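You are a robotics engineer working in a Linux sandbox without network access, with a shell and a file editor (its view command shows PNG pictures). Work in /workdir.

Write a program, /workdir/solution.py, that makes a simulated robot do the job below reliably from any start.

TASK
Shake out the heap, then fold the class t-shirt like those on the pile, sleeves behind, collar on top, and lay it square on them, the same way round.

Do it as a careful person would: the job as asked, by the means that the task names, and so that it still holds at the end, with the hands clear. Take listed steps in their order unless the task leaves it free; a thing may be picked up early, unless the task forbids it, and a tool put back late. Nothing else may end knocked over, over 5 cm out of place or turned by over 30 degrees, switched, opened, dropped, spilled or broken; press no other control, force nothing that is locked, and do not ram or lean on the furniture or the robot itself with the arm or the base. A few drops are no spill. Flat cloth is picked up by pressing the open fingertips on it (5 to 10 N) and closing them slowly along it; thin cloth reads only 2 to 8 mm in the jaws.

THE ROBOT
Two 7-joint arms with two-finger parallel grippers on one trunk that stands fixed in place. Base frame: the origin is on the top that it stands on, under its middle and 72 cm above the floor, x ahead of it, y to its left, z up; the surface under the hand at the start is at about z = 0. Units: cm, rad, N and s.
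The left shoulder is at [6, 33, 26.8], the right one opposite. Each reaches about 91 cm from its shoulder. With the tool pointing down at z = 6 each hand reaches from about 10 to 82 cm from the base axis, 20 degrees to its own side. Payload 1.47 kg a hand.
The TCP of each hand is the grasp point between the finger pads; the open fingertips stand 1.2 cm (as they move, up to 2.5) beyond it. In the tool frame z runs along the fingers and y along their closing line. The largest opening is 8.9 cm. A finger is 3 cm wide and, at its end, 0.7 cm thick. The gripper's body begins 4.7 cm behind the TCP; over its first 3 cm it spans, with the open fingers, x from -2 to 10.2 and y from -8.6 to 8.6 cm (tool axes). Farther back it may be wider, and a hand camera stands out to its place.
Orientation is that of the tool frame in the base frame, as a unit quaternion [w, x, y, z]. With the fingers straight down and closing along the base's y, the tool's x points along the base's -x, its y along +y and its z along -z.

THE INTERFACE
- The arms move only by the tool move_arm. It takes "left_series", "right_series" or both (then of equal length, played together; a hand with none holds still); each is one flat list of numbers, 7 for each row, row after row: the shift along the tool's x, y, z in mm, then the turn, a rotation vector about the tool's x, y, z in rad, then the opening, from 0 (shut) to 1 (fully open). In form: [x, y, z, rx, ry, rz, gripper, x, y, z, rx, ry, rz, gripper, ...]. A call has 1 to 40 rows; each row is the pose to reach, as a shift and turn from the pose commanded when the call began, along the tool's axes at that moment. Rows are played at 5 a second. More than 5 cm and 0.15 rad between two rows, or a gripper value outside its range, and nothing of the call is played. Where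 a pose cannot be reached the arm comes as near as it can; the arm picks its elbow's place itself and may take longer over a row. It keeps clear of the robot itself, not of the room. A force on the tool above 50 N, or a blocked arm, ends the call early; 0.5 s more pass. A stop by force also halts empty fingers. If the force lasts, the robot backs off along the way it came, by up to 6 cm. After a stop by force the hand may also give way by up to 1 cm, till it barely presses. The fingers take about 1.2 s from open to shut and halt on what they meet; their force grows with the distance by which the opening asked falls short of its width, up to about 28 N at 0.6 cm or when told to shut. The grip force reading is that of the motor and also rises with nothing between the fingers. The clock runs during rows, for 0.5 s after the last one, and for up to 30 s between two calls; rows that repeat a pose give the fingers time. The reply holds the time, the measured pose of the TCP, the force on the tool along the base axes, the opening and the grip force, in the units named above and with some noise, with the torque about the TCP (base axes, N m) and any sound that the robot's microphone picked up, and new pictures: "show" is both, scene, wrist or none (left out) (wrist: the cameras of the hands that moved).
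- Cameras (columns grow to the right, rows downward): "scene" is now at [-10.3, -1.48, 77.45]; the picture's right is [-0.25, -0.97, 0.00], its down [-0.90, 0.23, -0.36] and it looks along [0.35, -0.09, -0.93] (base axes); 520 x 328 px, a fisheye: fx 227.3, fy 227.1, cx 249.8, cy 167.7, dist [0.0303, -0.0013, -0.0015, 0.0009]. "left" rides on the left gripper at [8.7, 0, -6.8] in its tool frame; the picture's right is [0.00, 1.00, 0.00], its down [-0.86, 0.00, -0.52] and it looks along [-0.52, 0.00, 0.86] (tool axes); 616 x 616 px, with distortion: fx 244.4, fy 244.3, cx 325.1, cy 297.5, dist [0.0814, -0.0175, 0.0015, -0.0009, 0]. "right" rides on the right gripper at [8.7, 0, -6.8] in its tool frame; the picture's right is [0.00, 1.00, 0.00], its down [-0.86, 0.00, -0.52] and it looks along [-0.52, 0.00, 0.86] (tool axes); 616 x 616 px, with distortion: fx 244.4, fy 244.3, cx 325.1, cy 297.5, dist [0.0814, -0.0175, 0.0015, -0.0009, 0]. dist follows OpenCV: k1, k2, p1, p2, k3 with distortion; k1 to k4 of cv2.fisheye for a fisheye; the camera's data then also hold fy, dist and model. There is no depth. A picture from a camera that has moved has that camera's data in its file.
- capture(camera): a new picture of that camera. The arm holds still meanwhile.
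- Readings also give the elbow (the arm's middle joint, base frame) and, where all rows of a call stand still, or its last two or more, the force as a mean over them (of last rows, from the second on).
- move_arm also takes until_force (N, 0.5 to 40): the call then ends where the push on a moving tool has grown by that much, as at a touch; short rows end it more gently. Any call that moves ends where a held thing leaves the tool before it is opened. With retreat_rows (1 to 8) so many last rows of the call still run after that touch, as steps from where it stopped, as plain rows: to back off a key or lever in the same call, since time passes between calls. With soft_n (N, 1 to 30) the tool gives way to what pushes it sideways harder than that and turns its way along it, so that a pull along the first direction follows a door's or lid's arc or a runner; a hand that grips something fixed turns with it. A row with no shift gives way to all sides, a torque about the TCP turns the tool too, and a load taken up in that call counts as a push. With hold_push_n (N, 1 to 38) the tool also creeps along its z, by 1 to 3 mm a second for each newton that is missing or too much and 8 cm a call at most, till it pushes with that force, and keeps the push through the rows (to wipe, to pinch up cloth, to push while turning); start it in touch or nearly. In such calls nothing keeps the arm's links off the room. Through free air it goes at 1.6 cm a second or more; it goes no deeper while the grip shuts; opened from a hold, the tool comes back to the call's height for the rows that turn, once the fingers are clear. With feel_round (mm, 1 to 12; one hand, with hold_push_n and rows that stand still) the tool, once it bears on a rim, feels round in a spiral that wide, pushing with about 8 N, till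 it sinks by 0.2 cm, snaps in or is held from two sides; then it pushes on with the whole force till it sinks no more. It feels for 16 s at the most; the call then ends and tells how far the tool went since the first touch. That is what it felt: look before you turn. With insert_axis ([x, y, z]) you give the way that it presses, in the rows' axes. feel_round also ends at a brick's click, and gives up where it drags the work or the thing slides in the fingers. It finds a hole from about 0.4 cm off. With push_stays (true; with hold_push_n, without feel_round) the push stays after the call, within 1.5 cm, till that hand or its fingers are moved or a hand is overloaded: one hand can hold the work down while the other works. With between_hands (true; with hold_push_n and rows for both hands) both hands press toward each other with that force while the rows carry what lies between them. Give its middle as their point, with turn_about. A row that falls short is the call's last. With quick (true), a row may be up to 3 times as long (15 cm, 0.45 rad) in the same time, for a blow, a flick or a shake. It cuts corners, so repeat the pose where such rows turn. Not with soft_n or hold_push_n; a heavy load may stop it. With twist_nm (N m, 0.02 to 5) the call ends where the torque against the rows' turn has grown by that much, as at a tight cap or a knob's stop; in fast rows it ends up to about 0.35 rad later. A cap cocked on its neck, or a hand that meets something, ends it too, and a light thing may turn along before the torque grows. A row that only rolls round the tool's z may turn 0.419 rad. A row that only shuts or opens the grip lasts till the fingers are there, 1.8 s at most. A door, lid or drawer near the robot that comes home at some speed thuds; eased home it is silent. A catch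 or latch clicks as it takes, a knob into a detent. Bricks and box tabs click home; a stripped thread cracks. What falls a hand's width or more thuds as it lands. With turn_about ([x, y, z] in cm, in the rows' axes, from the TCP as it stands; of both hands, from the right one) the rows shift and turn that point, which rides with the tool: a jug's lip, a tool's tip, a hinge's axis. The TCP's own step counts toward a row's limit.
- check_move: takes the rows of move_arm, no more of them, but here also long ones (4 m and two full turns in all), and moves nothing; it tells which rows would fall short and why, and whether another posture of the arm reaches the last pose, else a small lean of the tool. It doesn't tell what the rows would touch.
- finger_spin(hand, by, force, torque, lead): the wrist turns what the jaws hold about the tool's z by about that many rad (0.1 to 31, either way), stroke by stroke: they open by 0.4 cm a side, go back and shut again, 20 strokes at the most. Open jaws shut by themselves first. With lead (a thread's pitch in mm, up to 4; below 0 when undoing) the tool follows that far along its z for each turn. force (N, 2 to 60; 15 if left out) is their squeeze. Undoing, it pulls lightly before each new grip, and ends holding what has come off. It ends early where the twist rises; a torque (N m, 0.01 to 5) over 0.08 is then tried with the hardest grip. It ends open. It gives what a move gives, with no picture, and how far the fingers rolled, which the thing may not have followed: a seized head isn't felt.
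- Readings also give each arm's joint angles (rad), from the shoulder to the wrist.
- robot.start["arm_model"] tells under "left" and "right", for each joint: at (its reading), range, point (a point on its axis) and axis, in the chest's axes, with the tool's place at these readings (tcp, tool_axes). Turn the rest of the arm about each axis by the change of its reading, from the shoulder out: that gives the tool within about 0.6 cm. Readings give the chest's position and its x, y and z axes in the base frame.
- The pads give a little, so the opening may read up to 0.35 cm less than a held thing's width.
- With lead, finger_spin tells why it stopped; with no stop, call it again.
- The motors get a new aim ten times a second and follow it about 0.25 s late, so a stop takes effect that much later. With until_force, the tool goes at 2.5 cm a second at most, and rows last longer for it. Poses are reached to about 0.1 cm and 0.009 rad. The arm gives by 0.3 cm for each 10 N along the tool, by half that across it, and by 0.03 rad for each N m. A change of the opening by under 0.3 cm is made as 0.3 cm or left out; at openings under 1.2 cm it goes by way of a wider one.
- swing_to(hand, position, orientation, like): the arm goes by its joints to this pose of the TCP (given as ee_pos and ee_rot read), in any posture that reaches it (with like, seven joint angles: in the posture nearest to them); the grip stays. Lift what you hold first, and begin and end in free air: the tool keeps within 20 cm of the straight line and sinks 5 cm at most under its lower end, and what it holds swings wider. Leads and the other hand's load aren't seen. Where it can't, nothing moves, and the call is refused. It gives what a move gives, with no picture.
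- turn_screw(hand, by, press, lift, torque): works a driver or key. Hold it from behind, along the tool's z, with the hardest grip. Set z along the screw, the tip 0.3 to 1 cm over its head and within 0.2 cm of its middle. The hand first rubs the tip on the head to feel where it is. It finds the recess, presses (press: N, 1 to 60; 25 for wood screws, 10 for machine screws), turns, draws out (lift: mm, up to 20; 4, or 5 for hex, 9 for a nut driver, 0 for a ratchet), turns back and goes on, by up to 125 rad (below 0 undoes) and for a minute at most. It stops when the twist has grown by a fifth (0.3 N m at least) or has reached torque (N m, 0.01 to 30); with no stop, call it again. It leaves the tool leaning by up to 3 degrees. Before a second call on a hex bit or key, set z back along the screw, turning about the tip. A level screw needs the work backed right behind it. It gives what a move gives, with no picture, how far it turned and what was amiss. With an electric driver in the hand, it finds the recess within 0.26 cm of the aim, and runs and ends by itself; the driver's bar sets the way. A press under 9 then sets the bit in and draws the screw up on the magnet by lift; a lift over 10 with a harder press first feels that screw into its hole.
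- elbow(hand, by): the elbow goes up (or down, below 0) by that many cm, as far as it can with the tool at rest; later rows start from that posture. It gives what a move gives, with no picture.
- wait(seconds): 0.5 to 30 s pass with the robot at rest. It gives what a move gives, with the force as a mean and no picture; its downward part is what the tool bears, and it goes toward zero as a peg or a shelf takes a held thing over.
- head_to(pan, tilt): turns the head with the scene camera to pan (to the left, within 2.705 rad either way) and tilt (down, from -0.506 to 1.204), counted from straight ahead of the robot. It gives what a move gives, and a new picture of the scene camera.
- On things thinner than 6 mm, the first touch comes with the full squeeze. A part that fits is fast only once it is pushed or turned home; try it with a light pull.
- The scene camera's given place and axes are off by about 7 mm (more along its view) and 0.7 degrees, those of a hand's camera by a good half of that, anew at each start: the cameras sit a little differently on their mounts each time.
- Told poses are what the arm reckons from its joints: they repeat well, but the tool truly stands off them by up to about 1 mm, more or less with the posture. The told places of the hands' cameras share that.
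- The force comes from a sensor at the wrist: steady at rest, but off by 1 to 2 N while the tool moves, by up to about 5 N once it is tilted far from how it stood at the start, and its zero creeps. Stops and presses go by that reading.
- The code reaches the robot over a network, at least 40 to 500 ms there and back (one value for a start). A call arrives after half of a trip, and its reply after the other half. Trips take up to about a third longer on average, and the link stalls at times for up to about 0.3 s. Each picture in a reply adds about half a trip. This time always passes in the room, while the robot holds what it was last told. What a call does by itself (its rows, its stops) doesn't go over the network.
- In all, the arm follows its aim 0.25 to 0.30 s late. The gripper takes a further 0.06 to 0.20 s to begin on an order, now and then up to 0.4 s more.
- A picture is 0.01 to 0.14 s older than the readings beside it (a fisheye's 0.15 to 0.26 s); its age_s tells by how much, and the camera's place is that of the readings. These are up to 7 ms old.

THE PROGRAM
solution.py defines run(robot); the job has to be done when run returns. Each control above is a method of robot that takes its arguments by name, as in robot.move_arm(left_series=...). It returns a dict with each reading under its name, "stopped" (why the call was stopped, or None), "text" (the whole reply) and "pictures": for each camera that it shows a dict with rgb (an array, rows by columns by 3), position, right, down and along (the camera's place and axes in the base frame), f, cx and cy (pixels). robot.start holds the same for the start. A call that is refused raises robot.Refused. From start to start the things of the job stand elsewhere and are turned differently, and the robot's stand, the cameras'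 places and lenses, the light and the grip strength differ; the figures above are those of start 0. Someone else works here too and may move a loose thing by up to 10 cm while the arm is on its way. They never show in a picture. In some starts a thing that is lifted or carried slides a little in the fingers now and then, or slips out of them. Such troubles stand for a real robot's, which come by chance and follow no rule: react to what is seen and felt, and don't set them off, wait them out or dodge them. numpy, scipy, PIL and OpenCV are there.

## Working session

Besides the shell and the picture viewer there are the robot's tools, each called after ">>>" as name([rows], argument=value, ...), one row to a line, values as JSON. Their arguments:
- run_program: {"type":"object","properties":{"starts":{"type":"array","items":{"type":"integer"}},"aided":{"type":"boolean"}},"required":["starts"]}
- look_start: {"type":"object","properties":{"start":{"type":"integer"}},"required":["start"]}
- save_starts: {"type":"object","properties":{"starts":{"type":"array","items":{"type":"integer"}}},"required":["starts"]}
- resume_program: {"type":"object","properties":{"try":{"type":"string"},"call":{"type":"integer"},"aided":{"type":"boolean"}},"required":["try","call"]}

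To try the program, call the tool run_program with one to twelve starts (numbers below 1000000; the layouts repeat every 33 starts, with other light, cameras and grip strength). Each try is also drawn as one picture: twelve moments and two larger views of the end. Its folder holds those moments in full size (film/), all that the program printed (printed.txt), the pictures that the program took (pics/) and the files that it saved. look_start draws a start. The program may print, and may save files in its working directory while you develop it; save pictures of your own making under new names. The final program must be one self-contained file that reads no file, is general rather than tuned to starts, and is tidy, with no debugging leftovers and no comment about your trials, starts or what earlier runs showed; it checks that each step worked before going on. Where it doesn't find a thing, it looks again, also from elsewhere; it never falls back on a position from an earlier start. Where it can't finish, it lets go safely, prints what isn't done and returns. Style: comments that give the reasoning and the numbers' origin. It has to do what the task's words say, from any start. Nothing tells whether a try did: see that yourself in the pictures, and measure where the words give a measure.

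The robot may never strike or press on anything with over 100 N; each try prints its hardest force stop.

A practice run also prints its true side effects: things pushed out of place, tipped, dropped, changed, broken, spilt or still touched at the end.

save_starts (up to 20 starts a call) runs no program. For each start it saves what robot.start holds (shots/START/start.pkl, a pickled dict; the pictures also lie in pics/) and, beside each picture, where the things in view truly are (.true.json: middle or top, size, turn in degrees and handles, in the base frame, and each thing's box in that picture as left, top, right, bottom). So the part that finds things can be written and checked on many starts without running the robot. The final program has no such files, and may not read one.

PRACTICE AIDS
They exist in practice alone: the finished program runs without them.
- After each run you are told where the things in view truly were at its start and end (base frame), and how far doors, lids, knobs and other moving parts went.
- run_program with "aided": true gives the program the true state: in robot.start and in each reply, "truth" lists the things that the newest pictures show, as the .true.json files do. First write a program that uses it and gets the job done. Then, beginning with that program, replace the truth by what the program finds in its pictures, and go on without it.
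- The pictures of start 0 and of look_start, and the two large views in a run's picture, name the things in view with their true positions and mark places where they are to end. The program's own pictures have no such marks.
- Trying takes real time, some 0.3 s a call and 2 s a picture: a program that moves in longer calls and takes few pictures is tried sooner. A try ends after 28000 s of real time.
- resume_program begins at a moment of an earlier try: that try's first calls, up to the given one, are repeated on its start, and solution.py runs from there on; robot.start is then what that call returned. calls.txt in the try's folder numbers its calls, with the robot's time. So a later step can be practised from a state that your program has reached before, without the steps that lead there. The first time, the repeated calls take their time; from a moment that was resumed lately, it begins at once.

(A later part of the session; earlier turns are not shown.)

```bash
cd /workdir; ls; ls src dev; wc -c src/*.py; cat src/a_base.py src/b_sight.py
```

```text
dev
old
pics
runs
shots
sim
solution.py
src
start0
state
v
dev:
base0.py
cam.py
cat.py
cl.sh
dbg.py
e10.py
e11.py
e12.py
e13.py
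e14.py
e15.py
e7.py
e8.py
e9.py
kin.py
lay.py
lg.sh
mock.py
mocks.sh
mont.py
pl.py
pl2.py
raw.py
sheet.py
sw.py
t1.py
t2.py
t3.py
t4.py
t5.py
tabs.pkl
top.py
tops.py
vs.py
x0.py
x1.py
x1_flap.py
xl.sh

src:
a_base.py
b_sight.py
c_room.py
d_hands.py
e_eyes.py
f_open.py
g_lay.py
h_fold.py
i_pile.py
j_job.py
 7924 src/a_base.py
 5831 src/b_sight.py
17515 src/c_room.py
15413 src/d_hands.py
 9046 src/e_eyes.py
13553 src/f_open.py
 8140 src/g_lay.py
 4445 src/h_fold.py
12730 src/i_pile.py
 3751 src/j_job.py
98348 total
import numpy as np
import cv2
from scipy import ndimage, optimize
from scipy.spatial.transform import Rotation

UP = np.array([0.0, 0.0, 1.0])
HANDS = ("left", "right")
OTHER = {"left": "right", "right": "left"}
SIDES = {"left": 1, "right": -1}
SHOULDER = {"left": np.array([6.0, 33.0, 26.8]), "right": np.array([6.0, -33.0, 26.8])}
MAX_OPENING = 8.9
QUARTERS, EIGHTHS = np.arange(4) * np.pi / 2, np.arange(8) * np.pi / 4


def unit(v):
    v = np.asarray(v, float)
    return v / (np.linalg.norm(v, axis=-1, keepdims=True) + 1e-12)


def wrap(angle):
    return (angle + np.pi) % (2 * np.pi) - np.pi


def heading(v):
    v = np.asarray(v, float)
    return np.arctan2(v[..., 1], v[..., 0])


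def along(angle):
    return np.stack([np.cos(angle), np.sin(angle)], -1)


def left_of(v):
    v = np.asarray(v, float)
    return np.stack([-v[..., 1], v[..., 0]], -1)


def at_height(xy, z):
    xy = np.asarray(xy, float)[..., :2]
    return np.concatenate([xy, np.broadcast_to(np.asarray(z, float)[..., None], xy.shape[:-1] + (1,))], -1)


# ---------------------------------------------------------------- cameras

def project(pic, points):
    """Pixels of base-frame points, and whether the picture shows them."""
    d = np.asarray(points, float) - pic["position"]
    x, y, z = d @ pic["right"], d @ pic["down"], d @ pic["along"]
    k = pic["dist"]
    if pic["model"] == "fisheye":
        r = np.hypot(x, y) + 1e-9
        angle = np.arctan2(r, z)
        bent = angle * np.polyval([k[3], k[2], k[1], k[0], 1.0], angle ** 2)
        u, v = x / r * bent, y / r * bent
        seen = angle < 1.05  # the lens goes black a little beyond this
    else:
        a, b = x / np.maximum(z, 1e-3), y / np.maximum(z, 1e-3)
        r2 = a * a + b * b
        gain = np.polyval([k[4], k[1], k[0], 1.0], r2)
        u = a * gain + 2 * k[2] * a * b + k[3] * (r2 + 2 * a * a)
        v = b * gain + k[2] * (r2 + 2 * b * b) + 2 * k[3] * a * b
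        seen = (z > 0.1) & (r2 < 3.2)  # the picture's corners; beyond, the polynomial turns back
    px = np.stack([pic["f"] * u + pic["cx"], pic["fy"] * v + pic["cy"]], -1)
    rows, cols = pic["rgb"].shape[:2]
    seen &= (px[..., 0] > 1) & (px[..., 0] < cols - 2) & (px[..., 1] > 1) & (px[..., 1] < rows - 2)
    return px, seen


# ---------------------------------------------------------------- poses

# A pose is seven numbers: the fingertips' place (z is that of their lowest edge), the heading of the
# hand's camera side, the lean (the way the fingertips are swung out, in rad) and the opening in cm.
# A way is an array of poses.
TIP, Z, TURN, LEAN, OPENING = slice(0, 3), 2, 3, slice(4, 6), 6
FINGER = 2.7  # from the TCP to the ends of the nearly shut fingers


def pose(tip=(0.0, 0.0, 0.0), turn=0.0, lean=(0.0, 0.0), opening=0.0):
    parts = [np.asarray(tip, float), np.asarray(turn, float)[..., None],
             np.asarray(lean, float), np.asarray(opening, float)[..., None]]
    shape = np.broadcast_shapes(*(part.shape[:-1] for part in parts))
    return np.concatenate([np.broadcast_to(part, shape + part.shape[-1:]) for part in parts], -1)


def changed(q, **parts):
    return pose(**{"tip": q[..., TIP], "turn": q[..., TURN], "lean": q[..., LEAN], "opening": q[..., OPENING], **parts})


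def resampled(way, times):
    """The way's poses at fractional row numbers."""
    return np.stack([np.interp(times, np.arange(len(way)), column) for column in np.transpose(way)], -1)


def finer(way, parts):
    return resampled(way, np.arange((len(way) - 1) * parts + 1) / parts)


def fingers(q):
    """The way the fingers point."""
    tilt = np.linalg.norm(q[..., LEAN], axis=-1)
    return at_height(unit(q[..., LEAN]) * np.sin(tilt)[..., None], -np.cos(tilt))


def tool_frame(q):
    """The TCP and the tool's axes; a leaning finger, 3 by 0.7 cm at its end, stands on an edge."""
    x = at_height(along(q[..., TURN]), 0)
    upright = np.stack([x, np.cross(x, UP), np.broadcast_to(-UP, x.shape)], -1)
    tilt = Rotation.from_rotvec(at_height(-left_of(q[..., LEAN]), 0).reshape(-1, 3)).as_matrix()
    axes = tilt.reshape(upright.shape) @ upright
    edge = np.abs(axes[..., 2, :2]) @ [[1.5], [0.7]]
    return q[..., TIP] - FINGER * axes[..., 2] + UP * edge, axes


def flange(q):
    """Where the hand's axis meets the arm, 24.7 cm behind the TCP in the arm model."""
    return q[..., TIP] - (FINGER + 24.7) * fingers(q)


def bearing(hand, p):
    return heading(np.asarray(p, float)[..., :2] - SHOULDER[hand][:2])


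def roll(hand, q):
    """The last joint's angle: it reads zero with the camera facing away from the shoulder."""
    return q[..., TURN] - bearing(hand, flange(q))


def facing(hand, way):
    """The way with whole turns added to its headings, so that the last joint stays in mid-range."""
    rolls = roll(hand, way)
    middle = (rolls.max(-1, keepdims=True) + rolls.min(-1, keepdims=True)) / 2
    return changed(way, turn=way[..., TURN] + wrap(middle) - middle)


class Arms:
    """Moves the hands through poses given in the base frame."""

    def __init__(self, robot):
        self.robot, self.now = robot, robot.start
        self.asked = {h: self.now[h + "_grip_width"] for h in HANDS}

    def call(self, name, **arguments):
        self.now = getattr(self.robot, name)(**arguments)
        return self.now

    def width(self, hand):
        return self.now[hand + "_grip_width"]

    def measured(self, hand):
        w, x, y, z = self.now[hand + "_ee_rot"]
        return np.array(self.now[hand + "_ee_pos"], float), Rotation.from_quat([x, y, z, w]).as_matrix()

    def where(self, hand):
        p, axes = self.measured(hand)
        lean = unit(axes[:2, 2]) * np.arccos(np.clip(-axes[2, 2], -1, 1))
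        upright = Rotation.from_rotvec(at_height(left_of(lean), 0)).as_matrix() @ axes
        q = pose(p, heading(upright[:, 0]), lean, self.asked[hand])
        q[TIP] += p - tool_frame(q)[0]
        # The last joint tells which of the headings a full turn apart the wrist is really at.
        q[TURN] += 2 * np.pi * np.round((self.now[hand + "_joint angles"][6] * SIDES[hand] - roll(hand, q)) / (2 * np.pi))
        return q

    def series(self, rows):
        """Rows of poses as move_arm takes them."""
        series = {}
        for hand, way in rows.items():
            (p, axes), (places, turned) = self.measured(hand), tool_frame(way)
            numbers = np.c_[10 * (places - p) @ axes, Rotation.from_matrix(axes.T @ turned).as_rotvec(),
                            np.clip(way[:, OPENING] / MAX_OPENING, 0, 1)]
            series[hand + "_series"] = numbers.round(4).ravel().tolist()
        return series

    def play(self, rows, **options):
        """Sends rows as they are; False where the robot stopped."""
        rows = {h: np.array(way) for h, way in rows.items()}
        for first in range(0, max(map(len, rows.values())), 40):
            part = {h: way[first:first + 40] for h, way in rows.items()}
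            self.asked.update({h: way[-1, OPENING] for h, way in part.items()})
            if self.call("move_arm", **self.series(part), **options)["stopped"]:
                return False
        return True

    def go(self, ways, step=4.3, **options):
        """Plays the hands' ways together, at most step cm a row and within move_arm's limits."""
        ways = {h: np.vstack([self.where(h), way]) for h, way in ways.items()}
        legs = np.diff(list(ways.values()), axis=1)
        turns = np.linalg.norm(legs[..., TURN:OPENING], axis=-1) / (0.4 if options.get("quick") else 0.135)
        counts = np.ceil(np.maximum(np.linalg.norm(legs[..., TIP], axis=-1) / step, turns).max(0) + 1e-6)
        times = np.concatenate([leg + np.arange(1, count + 1) / count for leg, count in enumerate(counts)])
        return self.play({h: resampled(way, times) for h, way in ways.items()}, **options)

    def picture(self, camera):
        return self.robot.capture(camera=camera)["pictures"][camera]


# ---------------------------------------------------------------- seeing from above

class Grid:
    """Square cells on the table's plane; arrays over it are indexed [x, y]."""

    def __init__(self, middle, half, cell):
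        self.cell, self.corner = cell, np.asarray(middle, float)[:2] - half
        steps = np.arange(0, 2 * half, cell)
        self.xy = self.corner + np.stack(np.meshgrid(steps, steps, indexing="ij"), -1)

    def read(self, array, xy, outside=0.0):
        """The array's values at places, interpolated."""
        index = np.moveaxis((np.asarray(xy, float)[..., :2] - self.corner) / self.cell, -1, 0)
        flat = ndimage.map_coordinates(array.astype(np.float32), index.reshape(2, -1), order=1, cval=outside)
        return flat.reshape(index.shape[1:])


def log_colours(pic, points):
    """log(R/G), log(B/G) and log(G) where the points show; the ratios hardly change with the light."""
    px, seen = project(pic, points)
    px = np.where(seen[..., None], px, 0).astype(np.float32)
    smooth = cv2.GaussianBlur(pic["rgb"].astype(np.float32), (0, 0), 0.7)
    r, g, b = np.moveaxis(np.log(cv2.remap(smooth, px[..., 0], px[..., 1], cv2.INTER_LINEAR) + 3), -1, 0)
    return np.stack([r - g, b - g, g], -1), seen


def behind(eye, points, balls):
    """Which points the balls (x, y, z, radius) hide from the eye."""
    rays = unit(points - eye).astype(np.float32)
    hidden = np.zeros(rays.shape[:-1], bool)
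    for ball in balls:
        distance = np.linalg.norm(ball[:3] - eye)
        if distance > ball[3]:
            hidden |= rays @ ((ball[:3] - eye) / distance) > np.sqrt(1 - (ball[3] / distance) ** 2)
    return hidden


class View:
    """The cloth around a place as seen from above, put together from pictures."""

    def __init__(self, sights, middle, height=0.5, half=34.0, cell=0.25, pile=None):
        """sights: (picture, balls that stand in its way), the best first."""
        self.grid = Grid(middle, half, cell)
        points = at_height(self.grid.xy, height)
        self.colours, self.seen = np.zeros(points.shape, np.float32), np.zeros(points.shape[:2], bool)
        for pic, balls in sights:
            colours, seen = log_colours(pic, points)
            seen &= ~behind(pic["position"], points, balls) & ~self.seen
            if pile:
                seen &= ~pile.hides(pic["position"], points)
            if pic["model"] != "fisheye":
                # The fingertips reach up to 25 rows below the middle of a hand camera's picture.
                seen &= project(pic, points)[0][..., 1] < pic["cy"] + 20
            self.colours[seen] = colours[seen]
            self.seen |= seen
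        self.teal = self.seen & is_cloth(self.colours)
        self.mask = self.points = self.picture = None

    def of(self, piece):
        """Makes it the view of one piece: its cells, its points and those of its print."""
        self.mask, self.points, self.picture = piece, self.grid.xy[piece], self.grid.xy[self.orange() & piece]
        return self

    def pieces(self, allowed=True):
        """The pieces of cloth larger than a palm, their prints included."""
        labels, _ = ndimage.label(ndimage.binary_opening(self.teal & allowed))
        large = [k for k, cells in enumerate(np.bincount(labels.ravel())) if k and cells * self.grid.cell ** 2 > 60]
        return [ndimage.binary_fill_holes((labels == k) | (self.orange() & hull(labels == k))) for k in large]

    def orange(self):
        """The print is redder and much less blue than the table's wood."""
        wood = np.median(self.colours[self.seen & ~self.teal & ndimage.binary_dilation(self.teal, iterations=24)], 0)
        off = self.colours - wood
        return ndimage.binary_opening(self.seen & (off[..., 0] > 0.1) & (off[..., 1] < -0.2) & (off[..., 2] > -0.65))

    def shows_print(self, least=8):
        """The print's orange covers about 20 square cm."""
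        return len(self.picture) * self.grid.cell ** 2 > least

    def roughness(self):
        """How much lighter or darker, in per cent, the most rumpled tenth of the piece is than what lies around."""
        inner = ndimage.binary_erosion(self.mask & self.teal, iterations=5)
        near, wide = (ndimage.gaussian_filter(self.colours[..., 2] * inner, reach)[inner]
                      / ndimage.gaussian_filter(inner * 1.0, reach)[inner] for reach in (2, 10))
        return 100 * np.percentile(np.abs(near - wide), 90) if inner.any() else 100.0

    def area(self, mask):
        return np.count_nonzero(mask) * self.grid.cell ** 2


def hull(mask):
    filled = np.zeros(mask.shape, np.uint8)
    if mask.any():
        cv2.fillConvexPoly(filled, cv2.convexHull(cv2.findNonZero(mask.astype(np.uint8))), 1)
    return filled > 0


def corner(points, outward):
    """The cloth's last point in a direction, and the way out through it."""
    depth = points @ unit(outward)
    ends = points[depth > depth.max() - 0.4]
    tip = ends[np.linalg.norm(ends - points[np.argmax(depth)], axis=1) < 4].mean(0)
    return tip, unit(tip - points[np.linalg.norm(points - tip, axis=1) < 4].mean(0))


def farthest(points, place):
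    return corner(points, points[np.argmax(np.linalg.norm(points - place[:2], axis=1))] - place[:2])


def box(points):
    """Middle, heading of the long side, length and width of the least rectangle round points."""
    middle, sides, degrees = cv2.minAreaRect(points.astype(np.float32))
    return np.array(middle), np.radians(degrees + 90 * (sides[1] > sides[0])), max(sides), min(sides)


def edges(points, stations):
    """The least and the greatest second coordinate of points at these first coordinates."""
    rows = [points[np.abs(points[:, 0] - station) < 0.6, 1] for station in stations]
    return np.transpose([(row.min(), row.max()) if len(row) else (np.nan, np.nan) for row in rows])
```

```bash
cd /workdir; cat src/c_room.py src/d_hands.py
```

```text
# ---------------------------------------------------------------- the robot's bulk

# From the arm model: shoulder to elbow, elbow to wrist, and the wrist's offset from the hand's axis.
UPPER_ARM, FOREARM, WRIST_OFFSET = 29.8, 35.1, 7.6
# Balls (tool axes, radius) that cover the fingers, the gripper's body, the camera and the flange.
HAND_BALLS = np.array([[0, 0, -1, 2.6], [0, 4.6, -7.5, 3.4], [0, -4.6, -7.5, 3.4], [7.5, 0, -7.5, 3.6], [0, 3, -13, 4.2],
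                       [0, -3, -13, 4.2], [5, 0, -12, 3.4], [0, 0, -19, 5.0], [0, 0, -24.7, 5.2]])
# The head stands on a post, a bar along x some 10 cm up, and a thin mast that leans back.
MAST_BALLS = np.array([[0, 0, 3, 4.8]] + [[x, 0, 9.5, 3.3] for x in (-8.5, -4, 0, 4.6)]
                      + [[-1 - 0.22 * (z - 11.5), 0, z, 2.4] for z in range(14, 72, 4)] + [[-16, 0, 79, 9]])
POST_RADIUS, PEDESTAL_RADIUS = 4.3, 6.5
# Parts of an arm's balls: the hand, all that swings about, the part round the shoulder, the pedestal.
ON_HAND, SWINGING, ON_BASE, ON_PEDESTAL = slice(0, 9), slice(0, 15), slice(15, None), slice(-3, None)


def wrist(hand, q):
    """The wrist's middle: it lies beside the hand's axis, toward the shoulder."""
    end, down = flange(q), fingers(q)
    outward = at_height(along(bearing(hand, end)), 0)
    return end - WRIST_OFFSET * unit(outward - down * np.sum(outward * down, -1, keepdims=True))


def elbow_up(hand, place):
    """The upper arm's slope and the elbow's inner angle, with the elbow up and the wrist at a place."""
    off = place - SHOULDER[hand]
    span = np.linalg.norm(off, axis=-1) + 1e-9
    bend = np.arccos(np.clip((UPPER_ARM ** 2 + span ** 2 - FOREARM ** 2) / (2 * UPPER_ARM * span), -1, 1))
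    inner = np.arccos(np.clip((UPPER_ARM ** 2 + FOREARM ** 2 - span ** 2) / (2 * UPPER_ARM * FOREARM), -1, 1))
    return np.arcsin(off[..., 2] / span) + bend, inner


def upright_joints(hand, q):
    """The joint angles with the arm in one upright plane; the constants are the links' cranks."""
    slope, inner = elbow_up(hand, wrist(hand, q))
    shoulder, elbow, angle = np.pi / 2 - slope - 0.177, np.pi - inner + 0.4, bearing(hand, flange(q))
    pitch = np.pi - elbow - shoulder - q[LEAN] @ along(angle)
    return [float(joint) for joint in (-SIDES[hand] * angle, shoulder, 0, elbow, 0, pitch, SIDES[hand] * roll(hand, q))]


def arm_balls(hand, q):
    """Balls (x, y, z, radius) over an arm with its elbow up."""
    (tcp, axes), shoulder, joint = tool_frame(q), SHOULDER[hand], wrist(hand, q)
    outward, slope = along(bearing(hand, joint)), elbow_up(hand, joint)[0]
    elbow = shoulder + UPPER_ARM * at_height(outward * np.cos(slope)[..., None], np.sin(slope))
    aside = at_height(left_of(outward), 0)
    links = [joint + (elbow - joint) * t for t in (0, 0.25, 0.5, 0.75, 1)] + [elbow + (shoulder - elbow) / 3]
    # The shoulder's housing bulges to the sides.
    links += [shoulder + (elbow - shoulder) * t + aside * b for t, b in ((1 / 3, 5), (1 / 3, -5), (0, 3.5), (0, -3.5))]
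    links += [np.broadcast_to(at_height(shoulder, z), tcp.shape) for z in (17, 9, 2)]
    radii = np.r_[HAND_BALLS[:, 3], 5.5, 5.5, 6, 6, 7, 7, [7.5] * 4, [PEDESTAL_RADIUS] * 3]
    middles = np.concatenate([tcp[..., None, :] + HAND_BALLS[:, :3] @ np.swapaxes(axes, -1, -2), np.stack(links, -2)], -2)
    return np.concatenate([middles, np.broadcast_to(radii[:, None], middles.shape[:-1] + (1,))], -1).astype(np.float32)


def gap(balls, others):
    """The least distance between two sets of balls."""
    a, b = balls[..., :3], np.swapaxes(others[..., :3], -1, -2).astype(np.float32)
    squares = np.sum(a * a, -1, keepdims=True) + np.sum(b * b, -2, keepdims=True) - 2 * (a @ b)
    return ((np.sqrt(np.abs(squares)) - others[..., None, :, 3].astype(np.float32)).min(-1) - balls[..., 3]).min(-1)


def reaching(hand, q):
    """The poses with the fingers swung outward where the upright hand would not get that far."""
    lack = np.linalg.norm(wrist(hand, q) - SHOULDER[hand], axis=-1) - (UPPER_ARM + FOREARM - 6)
    tilt = np.clip(lack / 20, 0, np.interp(q[..., Z], [1, 10], [0.25, 0.7]))  # 1 rad gains about 20 cm
    return changed(q, lean=q[..., LEAN] + tilt[..., None] * along(bearing(hand, q)))


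# ---------------------------------------------------------------- the table

def is_cloth(colours):
    """The shirts are teal, with far less red than green; wood, robot and print have more."""
    return colours[..., 0] < -0.25


class Table:
    """The table's top as a rectangle, and which of its sides have something higher beside them."""

    OVERHANG = 3.0  # a counter's slab may stand out over the table by about 2 cm

    def __init__(self, views):
        """views: (picture of the head camera, balls of the robot as it stood)."""
        grid = Grid((0, 0), 110, 1.0)
        points = at_height(grid.xy, 0)
        # The robot stands on the table, so the strips beside its mast show the table's colour.
        sample = (np.abs(grid.xy[..., 0]) < 12) & (np.abs(np.abs(grid.xy[..., 1]) - 15) < 6)
        wood, shown, bright = (np.zeros(sample.shape) for _ in range(3))
        for pic, balls in views:
            colours, seen = log_colours(pic, points)
            seen &= ~behind(pic["position"], points, balls) & ~ndimage.binary_dilation(is_cloth(colours), iterations=3)
            if np.count_nonzero(sample & seen) < 30:
                continue
            off = colours - np.median(colours[sample & seen], 0)
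            wood += seen & np.all(np.abs(off) < [0.07, 0.1, 0.45], -1)
            bright += seen & (off[..., 2] > -0.2)
            shown += seen
        known = shown > 0
        labels, _ = ndimage.label(ndimage.binary_opening(wood > 0.4 * shown, np.ones((3, 3))))
        places, is_top = grid.xy[known], (np.isin(labels, labels[sample]) & (labels > 0))[known]
        angle = max(np.arange(0, np.pi / 2, 0.05), key=lambda a: self.fit(places[::5], is_top[::5], a)[0])
        angle = max(angle + np.arange(-0.04, 0.045, 0.008), key=lambda a: self.fit(places, is_top, a)[0])
        self.normals = along(angle + np.arange(4) * np.pi / 2)
        self.limits = self.fit(places, is_top, angle)[1]
        self.walls = []
        beyond = places @ self.normals.T - self.limits
        for side in range(4):
            abreast, out = np.delete(beyond, side, 1).max(1) < -3, beyond[:, side]
            # Floor and cupboard fronts are dark. A higher top is bright, and from the head it
            # appears some 15 cm farther out than it stands.
            band = abreast & (out > 12) & (out < 30)
            if band.any() and np.mean(bright[known][band] > 0) > 0.7:
                self.walls.append(side)
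                # Only a narrow dark gap parts it from the table, and its colour may be much the same.
                for back in np.arange(-10, 0, 0.5):
                    strip = abreast & (np.abs(out - back) < 0.5)
                    if np.count_nonzero(strip) > 15 and is_top[strip].mean() < 0.55:
                        self.limits[side] += back
                        break

    @staticmethod
    def fit(places, is_top, angle):
        """The sides, one after the other, go where they take in most table and least else."""
        out = places @ along(angle + np.arange(4) * np.pi / 2).T
        votes, limits = np.where(is_top, 1.0, -1.0), np.full(4, 28.0)
        for side in list(range(4)) * 2:
            inside = np.all(np.delete(out - limits, side, 1) < 0, 1)
            sums = np.cumsum(np.histogram(out[inside, side], np.arange(0, 150, 0.5), weights=votes[inside])[0])
            limits[side] = 0.5 * (np.argmax(sums) + 1)
        return votes[np.all(out < limits, 1)].sum(), limits

    def inside(self, xy):
        """Distance to the nearest edge, below zero off the table."""
        return (self.limits - np.asarray(xy)[..., :2] @ self.normals.T).min(-1)

    def onto(self, xy):
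        """The nearest place where the fingertips still stand on the table."""
        return xy - np.maximum(xy @ self.normals.T - self.limits + 2, 0) @ self.normals

    def from_walls(self, xy):
        distances = self.limits - self.OVERHANG - np.asarray(xy)[..., :2] @ self.normals.T
        return distances[..., self.walls].min(-1, initial=99.0)


# ---------------------------------------------------------------- finding room

class Frame:
    """A place and heading on the table, or arrays of them; local points are (ahead, to the left, up)."""

    def __init__(self, origin, angle):
        self.origin, self.angle = np.asarray(origin, float)[..., :2], np.asarray(angle, float)

    def __getitem__(self, which):
        return Frame(self.origin[which], self.angle[which])

    def place(self, local):
        local = np.asarray(local, float)
        spread = (...,) + (None,) * (local.ndim - 1) + (slice(None),)
        ahead = along(self.angle)[spread]
        xy = self.origin[spread] + ahead * local[..., :1] + left_of(ahead) * local[..., 1:2]
        return xy if local.shape[-1] == 2 else at_height(xy, local[..., 2])

    def local(self, xy):
        off, ahead = np.asarray(xy, float)[..., :2] - self.origin, along(self.angle)
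        return np.stack([off @ ahead, off @ left_of(ahead)], -1)

    def ways(self, local):
        """The hands' local ways in the base frame."""
        turned = Frame(0 * self.origin, self.angle)
        return {h: facing(h, pose(self.place(way[:, TIP]), way[:, TURN] + self.angle[..., None],
                                  turned.place(way[:, LEAN]), way[:, OPENING])) for h, way in local.items()}


class Pile:
    """The top of the pile; its frame lies in the middle and heads toward the collar."""

    def __init__(self, frame, length, width, height):
        self.frame, self.length, self.width, self.height = frame, length, width, height

    def outside(self, xy):
        """Distance from the pile's outline, below zero over the pile."""
        off = np.abs(self.frame.local(xy)) - [self.length / 2, self.width / 2]
        return np.linalg.norm(np.maximum(off, 0), axis=-1) + np.minimum(off.max(-1), 0)

    def hides(self, eye, points):
        """Which points lie under or behind the pile, seen from the eye; its lower shirts may stand out 1 cm."""
        rays = (eye - points) / (eye[2] - points[..., 2:])
        return np.any([self.outside(points + rays * np.maximum(z - points[..., 2:], 0)) < 1.2
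                       for z in np.linspace(0, self.height, 4)], 0)


class Room:
    """Margins in cm: above zero, a hand or a piece of cloth has room where it is to go."""

    def __init__(self, table):
        self.table, self.pile = table, None

    def for_arm(self, hand, q, balls, folded):
        radius, bottom = balls[..., 3], balls[..., 2] - balls[..., 3]
        # Over a wall the edge is free from 22 cm up; farther in, things may stand up to 42 cm.
        wall = self.table.from_walls(balls) - radius + np.interp(bottom, [20, 24, 34, 40, 44], [0, 10, 15, 16, 60])
        below = bottom
        if self.pile:
            beside, above = np.maximum(self.pile.outside(balls), 0), np.maximum(balls[..., 2] - self.pile.height, 0)
            below = np.minimum(below, np.hypot(beside, above) - radius)
        joint = wrist(hand, q)
        span, inward = np.linalg.norm(joint - SHOULDER[hand], axis=-1), -SIDES[hand] * bearing(hand, joint)
        return [wall[..., SWINGING].min(-1), below[..., 1:ON_HAND.stop].min(-1),
                gap(balls[..., ON_HAND, :], MAST_BALLS), gap(balls[..., ON_HAND.stop:SWINGING.stop, :], MAST_BALLS),
                gap(balls[..., ON_HAND, :], balls[..., ON_BASE.start + 2:, :]) + 1,
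                np.minimum(UPPER_ARM + FOREARM - 2.5 - span, span - folded),  # 2.5 cm short of a stretched arm
                # The first joint ends at 3.05 rad, and the arm gets behind the robot on the mast's side only.
                30 * np.minimum(2.95 - inward, 1.6 + inward),
                20 * (2.85 - np.abs(roll(hand, q))),  # the last joint's range
                20 * (1.2 - np.linalg.norm(q[..., LEAN], axis=-1))]

    def for_arms(self, ways, folded=12.5):
        """The margins of each kind, along the last axis; a hand that is left out counts as parked.

        folded: how near the wrist gets to the shoulder before the arm, with its elbow up, meets itself.
        """
        balls = {h: arm_balls(h, way) for h, way in ways.items()}
        margins = [margin for h, way in ways.items() for margin in self.for_arm(h, way, balls[h], folded)]
        for h in ways:
            parked = np.array([[*SHOULDER[OTHER[h]][:2], z, r] for z, r in ((5, 7), (16, 7), (27, 11), (37, 12))])
            margins.append(gap(balls[h][..., SWINGING, :], balls.get(OTHER[h], parked)) - 1.5)  # move_arm's own distance
        return np.stack(np.broadcast_arrays(*margins), -1)

    def for_sliding(self, xy):
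        """Cloth that is pushed along flat keeps on the table and off the walls, the robot's feet and the pile."""
        gaps = np.minimum.reduce([self.table.from_walls(xy) + Table.OVERHANG - 1, self.pile.outside(xy) - 0.5,
                                  np.linalg.norm(xy, axis=-1) - POST_RADIUS]
                                 + [np.linalg.norm(xy - SHOULDER[h][:2], axis=-1) - PEDESTAL_RADIUS for h in HANDS])
        # Brushing past does no harm, but what it is pushed against crumples it.
        return 1.5 + np.minimum(np.minimum(gaps, 4 * gaps), self.table.inside(xy) + 2)

    def for_hanging(self, xy):
        """Hanging cloth also meets the bar under the mast, and it swings."""
        from_bar = np.hypot(xy[..., 0] - np.clip(xy[..., 0], -7.5, 3.5), xy[..., 1]) - 4.5
        margins = [self.table.from_walls(xy) + Table.OVERHANG - 1, self.pile.outside(xy) - 4,
                   np.minimum(from_bar, 4 * from_bar)]  # the bar is narrow, but cloth cannot pass through it
        return np.minimum.reduce(margins + [np.linalg.norm(xy - SHOULDER[h][:2], axis=-1) - 7 for h in HANDS])

    def for_laying(self, xy):
        return np.minimum(self.for_hanging(xy), self.table.inside(xy) + 1)

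    def for_stage(self, frames, options):
        """The best margin among options, each {hand: local way}."""
        return np.max([self.for_arms({h: reaching(h, way) for h, way in frames.ways(option).items()}).min((-1, -2))
                       for option in options], 0)

    def best_frame(self, fit, heart, stages, middle, within, cost, enough=4.0):
        """Where a piece of work has most room at least cost; its local point heart lies near middle.

        fit gives the cloth's margin for frames; each stage is a list of options for the hands.
        """
        def rate(frames):
            penalty, margin = cost(frames), np.minimum(fit(frames), enough)
            for count, options in zip([1000] + [300] * len(stages), stages):
                keep = np.argsort(penalty - margin, kind="stable")[:count]
                frames, penalty = frames[keep], penalty[keep]
                margin = np.minimum(margin[keep], self.for_stage(frames, options))
            order = np.argsort(penalty - margin, kind="stable")
< truncated lines 265-321 >
    """The give of a way that begins with a pinch."""
    return np.array([AT_PINCH] + [WITH_CLOTH] * (count - 1))


def at_row(ways, rows):
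    return {h: way[rows] for h, way in ways.items()}


def joined(*parts):
    return {h: np.vstack([part[h] for part in parts]) for h in parts[0]}


def crossed(ways):
    """Whether, seen from above, one arm passes over the other anywhere on these ways."""
    if len(ways) < 2:
        return False
    ends = {h: way[:, :2] for h, way in ways.items()}
    sides = [[np.sum(left_of(ends[h] - SHOULDER[h][:2]) * (p - ends[h]), -1) for p in (ends[OTHER[h]], SHOULDER[OTHER[h]][:2])]
             for h in HANDS]
    return bool(np.any(np.all(np.prod(sides, 1) < 0, 0)))


class Hands(Arms):
    def __init__(self, robot):
        super().__init__(robot)
        self.room, self.holding, self.straightened = None, set(), dict.fromkeys(HANDS, np.inf)

    def arrived(self, ways, within=2.0):
        return all(np.linalg.norm((self.where(h) - way[-1])[TIP]) < within for h, way in ways.items())

    def move(self, ways, **options):
        """Like go, and makes sure that the hands arrived and still hold what they held."""
        ways = {h: np.atleast_2d(way) for h, way in ways.items()}
        for _ in range(2):
            self.straighten(*ways)
            self.go(ways, **options)
            self.check_grips()
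            stop = self.now["stopped"]
            if "until_force" in options or (not stop and self.arrived(ways)):
                return
            if stop and "left the tool" not in stop:
                raise Setback(stop)
            # A joint was at its end, or cloth has dropped off an open finger: on from the nearest row.
            nearest = np.argmin(sum(np.linalg.norm((way - self.where(h))[:, TIP], axis=1) for h, way in ways.items()))
            ways = at_row(ways, slice(nearest, None))
        raise Setback("a hand falls short of where it is sent")

    def check_grips(self):
        lost = {h for h in self.holding if self.width(h) < 0.08}  # one layer reads 0.2 cm
        self.holding -= lost
        if lost:
            raise Setback(f"the cloth is not in the {' and '.join(sorted(lost))} hand")

    def margins(self, ways):
        return self.room.for_arms({**{h: self.where(h) for h in self.holding}, **ways})

    def choose(self, options, costs=0.0, give=WITH_CLOTH, enough=2.0, tries=4, margins=None):
        """Of options, each {hand: way}, the one with most room for least cost, eased where it needs it.

        Returns its number, its ways and its room.
        """
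        def rate(ways):
            rooms = np.minimum(margins(ways).min(-1), enough)
            return rooms.min() + rooms.mean(), rooms.min()

        margins = margins or self.margins
        rolled = [sum(abs(way[0, TURN] - self.where(h)[TURN]) for h, way in option.items()) for option in options]
        costs = np.add(costs, 0.1 * np.array(rolled)) + [2.5 * crossed(option) for option in options]
        scores, rooms = np.transpose([rate(option) for option in options])
        k = np.argmax(scores - costs)
        best = (scores[k] - costs[k], k, options[k], rooms[k])
        # Easing wins back most of the room that an option lacks, so its cost counts for more.
        for k in np.argsort(costs - 0.3 * scores)[:tries]:
            if 2 * enough - costs[k] > best[0] + 0.5:
                ways, price = ease(options[k], margins, give, enough)
                score, room = rate(ways)
                if score - price - costs[k] > best[0]:
                    best = (score - price - costs[k], k, ways, room)
        return best[1:]

    def parked(self, hand):
        """Folded up beside its own shoulder, on the side where the hand is now."""
        angle = SIDES[hand] * (0.2 if abs(bearing(hand, flange(self.where(hand)))) < np.pi / 2 else -2.8)
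        return pose(at_height(SHOULDER[hand][:2] + 24 * along(angle), 43), angle, opening=PINCH_SPAN)

    @staticmethod
    def route(hand, start, goal, height, level=0.0, tucked=None, passing=None):
        """Corners of a way up to height, across at level and down: poses with (bearing, radius) for (x, y).

        tucked is the radius, and passing the roll, at which the hand goes between its pedestal and the mast.
        """
        keys = np.array([start] * 4 + [goal] * 4)
        off = flange(keys)[:, :2] - SHOULDER[hand][:2]
        keys[:, 0], keys[:, 1], keys[:, TURN] = heading(off), np.linalg.norm(off, axis=1), roll(hand, keys)
        keys[1:7, Z] = np.maximum(keys[1:7, Z], height)
        keys[3:5, Z] = np.maximum(keys[3:5, Z], level)
        if tucked:
            keys[2:6, 1], keys[2:6, Z], keys[2:6, LEAN] = tucked, np.maximum(keys[2:6, Z], 29), 0
            keys[3:5, TURN] = keys[3:5, TURN] if passing is None else passing
        # The farther out, the lower the hand must be held.
        highest = np.sqrt(np.maximum(60 ** 2 - (keys[:, 1] - WRIST_OFFSET) ** 2, 150)) + 27 * (1 + fingers(keys)[:, 2])
        keys[1:7, Z] = np.minimum(keys[:, Z], highest)[1:7]
        return keys

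    @staticmethod
    def rows_through(routes):
        """The routes as ways with about 5 cm or 0.3 rad from row to row."""
        keys = np.array(list(routes.values()))
        legs = np.diff(keys, axis=1)
        radius = np.maximum(keys[:, 1:, 1], keys[:, :-1, 1])
        needs = [np.sqrt((legs[..., 0] * radius) ** 2 + legs[..., 1] ** 2 + legs[..., Z] ** 2) / 5, np.abs(legs[..., 0]) / 0.25,
                 np.abs(legs[..., 0] + legs[..., TURN]) / 0.3, np.linalg.norm(legs[..., LEAN], axis=-1) / 0.15]
        counts = np.ceil(np.max(needs, (0, 1)) - 0.02)
        times = np.concatenate([[0]] + [leg + np.arange(1, count + 1) / count for leg, count in enumerate(counts)] + [[7]])
        ways = {}
        for hand, route in routes.items():
            rows = resampled(route, times)
            angle, radius = rows[:, 0].copy(), rows[:, 1:2].copy()
            rows[:, :2] = 0
            rows[:, :2] = SHOULDER[hand][:2] + radius * along(angle) - flange(rows)[:, :2]
            ways[hand] = changed(rows, turn=rows[:, TURN] + angle)
        return ways

    def find_way(self, starts, goals, height):
        """The way with most room for the hands in goals, and how much less it has than it could."""
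        still = {h: q for h, q in starts.items() if h not in goals}
        ends = self.room.for_arms({**still, **{h: np.array([starts[h], goals[h]]) for h in goals}}).min()
        enough, found = min(ends, 2.0), []  # no way has more room than its ends
        tucks = [(hands, radius, passing) for hands in {*((h,) for h in goals), tuple(goals)}
                 for radius, passing in ((21.0, None), (18.0, None), (19.0, -np.pi / 2), (19.0, np.pi / 2))]
        for level, (hands, *tuck) in [(z, ((), None)) for z in (0, 21, 32, 42)] + [(z, t) for z in (29, 41) for t in sorted(tucks, key=str)]:
            ways = self.rows_through({h: self.route(h, starts[h], goals[h], height, level, *tuck * (h in hands)) for h in goals})
            margins = self.room.for_arms({**still, **ways}).min(-1)
            if margins.min() > enough - 0.5:
                return ways, 0.0
            found.append((np.sum(np.maximum(enough - margins, 0) ** 2), margins.min(), ways))
        best = max((entry[1:] for entry in found), key=lambda entry: entry[0])
        for _, _, seed in sorted(found, key=lambda entry: entry[0])[:3]:
            lows = np.array([way[:, Z] for way in seed.values()])
            count = lows.shape[1]
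            # The ends stay where they are, a hand near the table goes straight up or down, and none sinks.
            from_ends = np.minimum(np.arange(count), count - 2 - np.arange(count))
            free = np.clip(from_ends / 3, 0, 1) * np.clip(lows.min(0) / 10, 0, 1)

            def margins(ways):
                sunk = [way[..., Z] - np.minimum(low, height) + 2 for way, low in zip(ways.values(), lows)]
                return np.concatenate([self.room.for_arms({**still, **ways}), np.stack(sunk, -1)], -1)

            ways = ease(seed, margins, np.outer(free, IN_THE_AIR), 2.0)[0]
            best = max(best, (margins(ways).min(), ways), key=lambda entry: entry[0])
            if best[0] > enough - 1:
                break
        return best[1], enough - best[0]

    def travel(self, goals, height=9.0):
        """Takes hands to poses by a way that has room; an empty hand with nothing to do is parked."""
        goals = dict(goals)
        for idle in set(HANDS) - set(goals) - self.holding:
            if np.linalg.norm((self.parked(idle) - self.where(idle))[TIP]) > 1:
                goals[idle] = self.parked(idle)
        if all(np.linalg.norm((q - self.where(h))[[0, 1, TURN]] * [1, 1, 10]) < 2 for h, q in goals.items()):
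            height = 0.0
        orders = [[goals]] if goals else [[]]
        if len(goals) == 2:
            # In turn; or one of them makes way for the other first.
            orders += [[{h: goals[h]}, {OTHER[h]: goals[OTHER[h]]}] for h in HANDS]
            orders += [[{h: self.parked(h)}, {OTHER[h]: goals[OTHER[h]]}, {h: goals[h]}] for h in HANDS if h not in self.holding]
        best = (np.inf, [])
        for order in orders:
            places, lack, legs = {h: self.where(h) for h in HANDS}, 0.0, []
            for part in order:
                ways, short = self.find_way(places, part, height)
                places.update(part)
                lack = max(lack, short, -self.room.for_arms(places).min() * (part is not order[-1]))
                legs.append(ways)
                if lack > best[0]:
                    break
            best = min(best, (lack, legs), key=lambda entry: entry[0])
            if best[0] < 1.2:
                break
        if best[0] > 3.5:
            raise Setback("there is no room for the hands to pass")
        for ways in best[1]:
            self.follow(ways)

    def follow(self, ways):
        """Plays ways from their second row on, in parts of 0.9 rad round the arms' bases, so that they stay upright."""
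        rounds = np.max([np.cumsum(np.abs(np.diff(bearing(h, flange(way))))) for h, way in ways.items()], 0)
        high = np.flatnonzero(np.min([way[:, Z] for way in ways.values()], 0) > 8)
        stops = {*(np.flatnonzero(np.diff(rounds // 0.9)) + 1), len(rounds)}
        if len(high) and high[-1] > 0 and rounds[-1] % 0.9 > 0.4:
            stops.add(high[-1])
        first = 0
        for stop in sorted(stops):
            self.move({h: way[first + 1:stop + 1] for h, way in ways.items()}, step=8, quick=True)
            first = stop

    def straighten(self, *hands):
        """Rows turn the third joint along with the first, till the elbow lies on its side; this sets it up again."""
        for hand in hands:
            q = self.where(hand)
            upright, aside = upright_joints(hand, q), left_of(along(bearing(hand, flange(q))))
            if np.abs(np.subtract(self.now[hand + "_joint angles"], self.straightened[hand])).max() < 0.2:
                continue
            try:
                if abs((self.now[hand + "_elbow"] - SHOULDER[hand])[:2] @ aside) > 7:
                    self.call("elbow", hand=hand, by=30)
                # A swing also takes joints back from their ends, but the tool strays by some cm on the way.
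                clear = q[Z] > 7 and np.linalg.norm((q - self.where(OTHER[hand]))[TIP]) > 24
                if clear and np.abs(np.subtract(self.now[hand + "_joint angles"], upright))[[0, 2, 4]].max() > 0.9:
                    self.call("swing_to", hand=hand, position=self.now[hand + "_ee_pos"],
                              orientation=self.now[hand + "_ee_rot"], like=upright)
            except self.robot.Refused:
                pass  # the arm is as upright as it gets there
            self.straightened[hand] = self.now[hand + "_joint angles"]

    def touch_down(self, poses):
        """Sets the fingertips on the cloth: on the table its height is known, on the pile it is felt for."""
        unsure = max(q[Z] for q in poses.values()) > 2
        self.travel({h: q + pose((4 if unsure else 0.3) * UP) for h, q in poses.items()}, height=14 if unsure else 9)
        for hand in poses if unsure else ():
            self.move({hand: poses[hand] - pose(2.5 * UP)}, step=0.4, until_force=3)
        self.straighten(*poses)

    def pinch(self, poses, span=PINCH_SPAN, inward=None, lifted=None):
        """Presses the open fingertips on the cloth with 7 N, closes them slowly along it and lifts it a little.

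        A hand that comes up empty tries again, wider, and a little toward the place inward if there is one.
        """
        for _ in range(3):
            self.touch_down({h: changed(q, opening=span) for h, q in poses.items()})
            openings = np.r_[span, span, np.arange(span - 0.7, 0.8, -0.7), 0]
            self.play({h: changed(self.where(h), opening=openings) for h in poses}, hold_push_n=7)
            self.holding |= set(poses)
            self.go({h: lifted[h] if lifted else self.where(h) + pose(3 * UP) for h in poses})
            empty = [h for h in poses if self.width(h) < 0.08]
            if not empty:
                return
            self.let_go(*empty, rise=1.0, span=span)
            poses = {h: poses[h] + (0 if inward is None else pose(at_height(1.5 * unit(inward - poses[h][:2]), 0))) for h in empty}
            span += 0.7
        raise Setback("the fingers do not get hold of the cloth")

    def stretch(self, ways):
        """Draws the hands apart to the ways' first poses; returns the ways, narrowed if the cloth got taut before.

        A pull of 4 N tells that, and is well below what tears it out of a pinch.
        """
        self.move(at_row(ways, 0), until_force=4)
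        if self.now["stopped"]:
            wanted, got = ((poses["left"] - poses["right"])[..., TIP] for poses in (ways, {h: self.where(h) for h in HANDS}))
            inward = pose(unit(wanted) * (np.linalg.norm(wanted[0]) + 1.5 - np.linalg.norm(got)) / 2)
            ways = {h: ways[h] - s * inward for h, s in SIDES.items()}
            self.move(at_row(ways, 0))
        return ways

    def let_go(self, *hands, rise=8.0, span=PINCH_SPAN):
        """Opens the fingers and draws them back along their length, or straight up where that has more room."""
        self.holding -= set(hands)
        if hands:
            now = {h: changed(self.where(h), opening=span) for h in hands}
            options = [{h: np.array([q, q + pose(rise * (UP * upward - fingers(q) * (1 - upward)))]) for h, q in now.items()}
                       for upward in (0, 1)]
            self.move(self.choose(options, [0, 0.2], tries=0)[1])

    def shake(self, direction):
        """Three jerks of 7 cm to each side, each with a drop of 4 cm."""
        jerks = [at_height(7 * s * direction, -dip) for s, dip in ((1, 0), (-1, 4), (1, 0), (-1, 4), (1, 0), (0, 0), (0, 0))]
        self.play({h: self.where(h) + pose(jerks) for h in self.holding}, quick=True)
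        self.check_grips()
```

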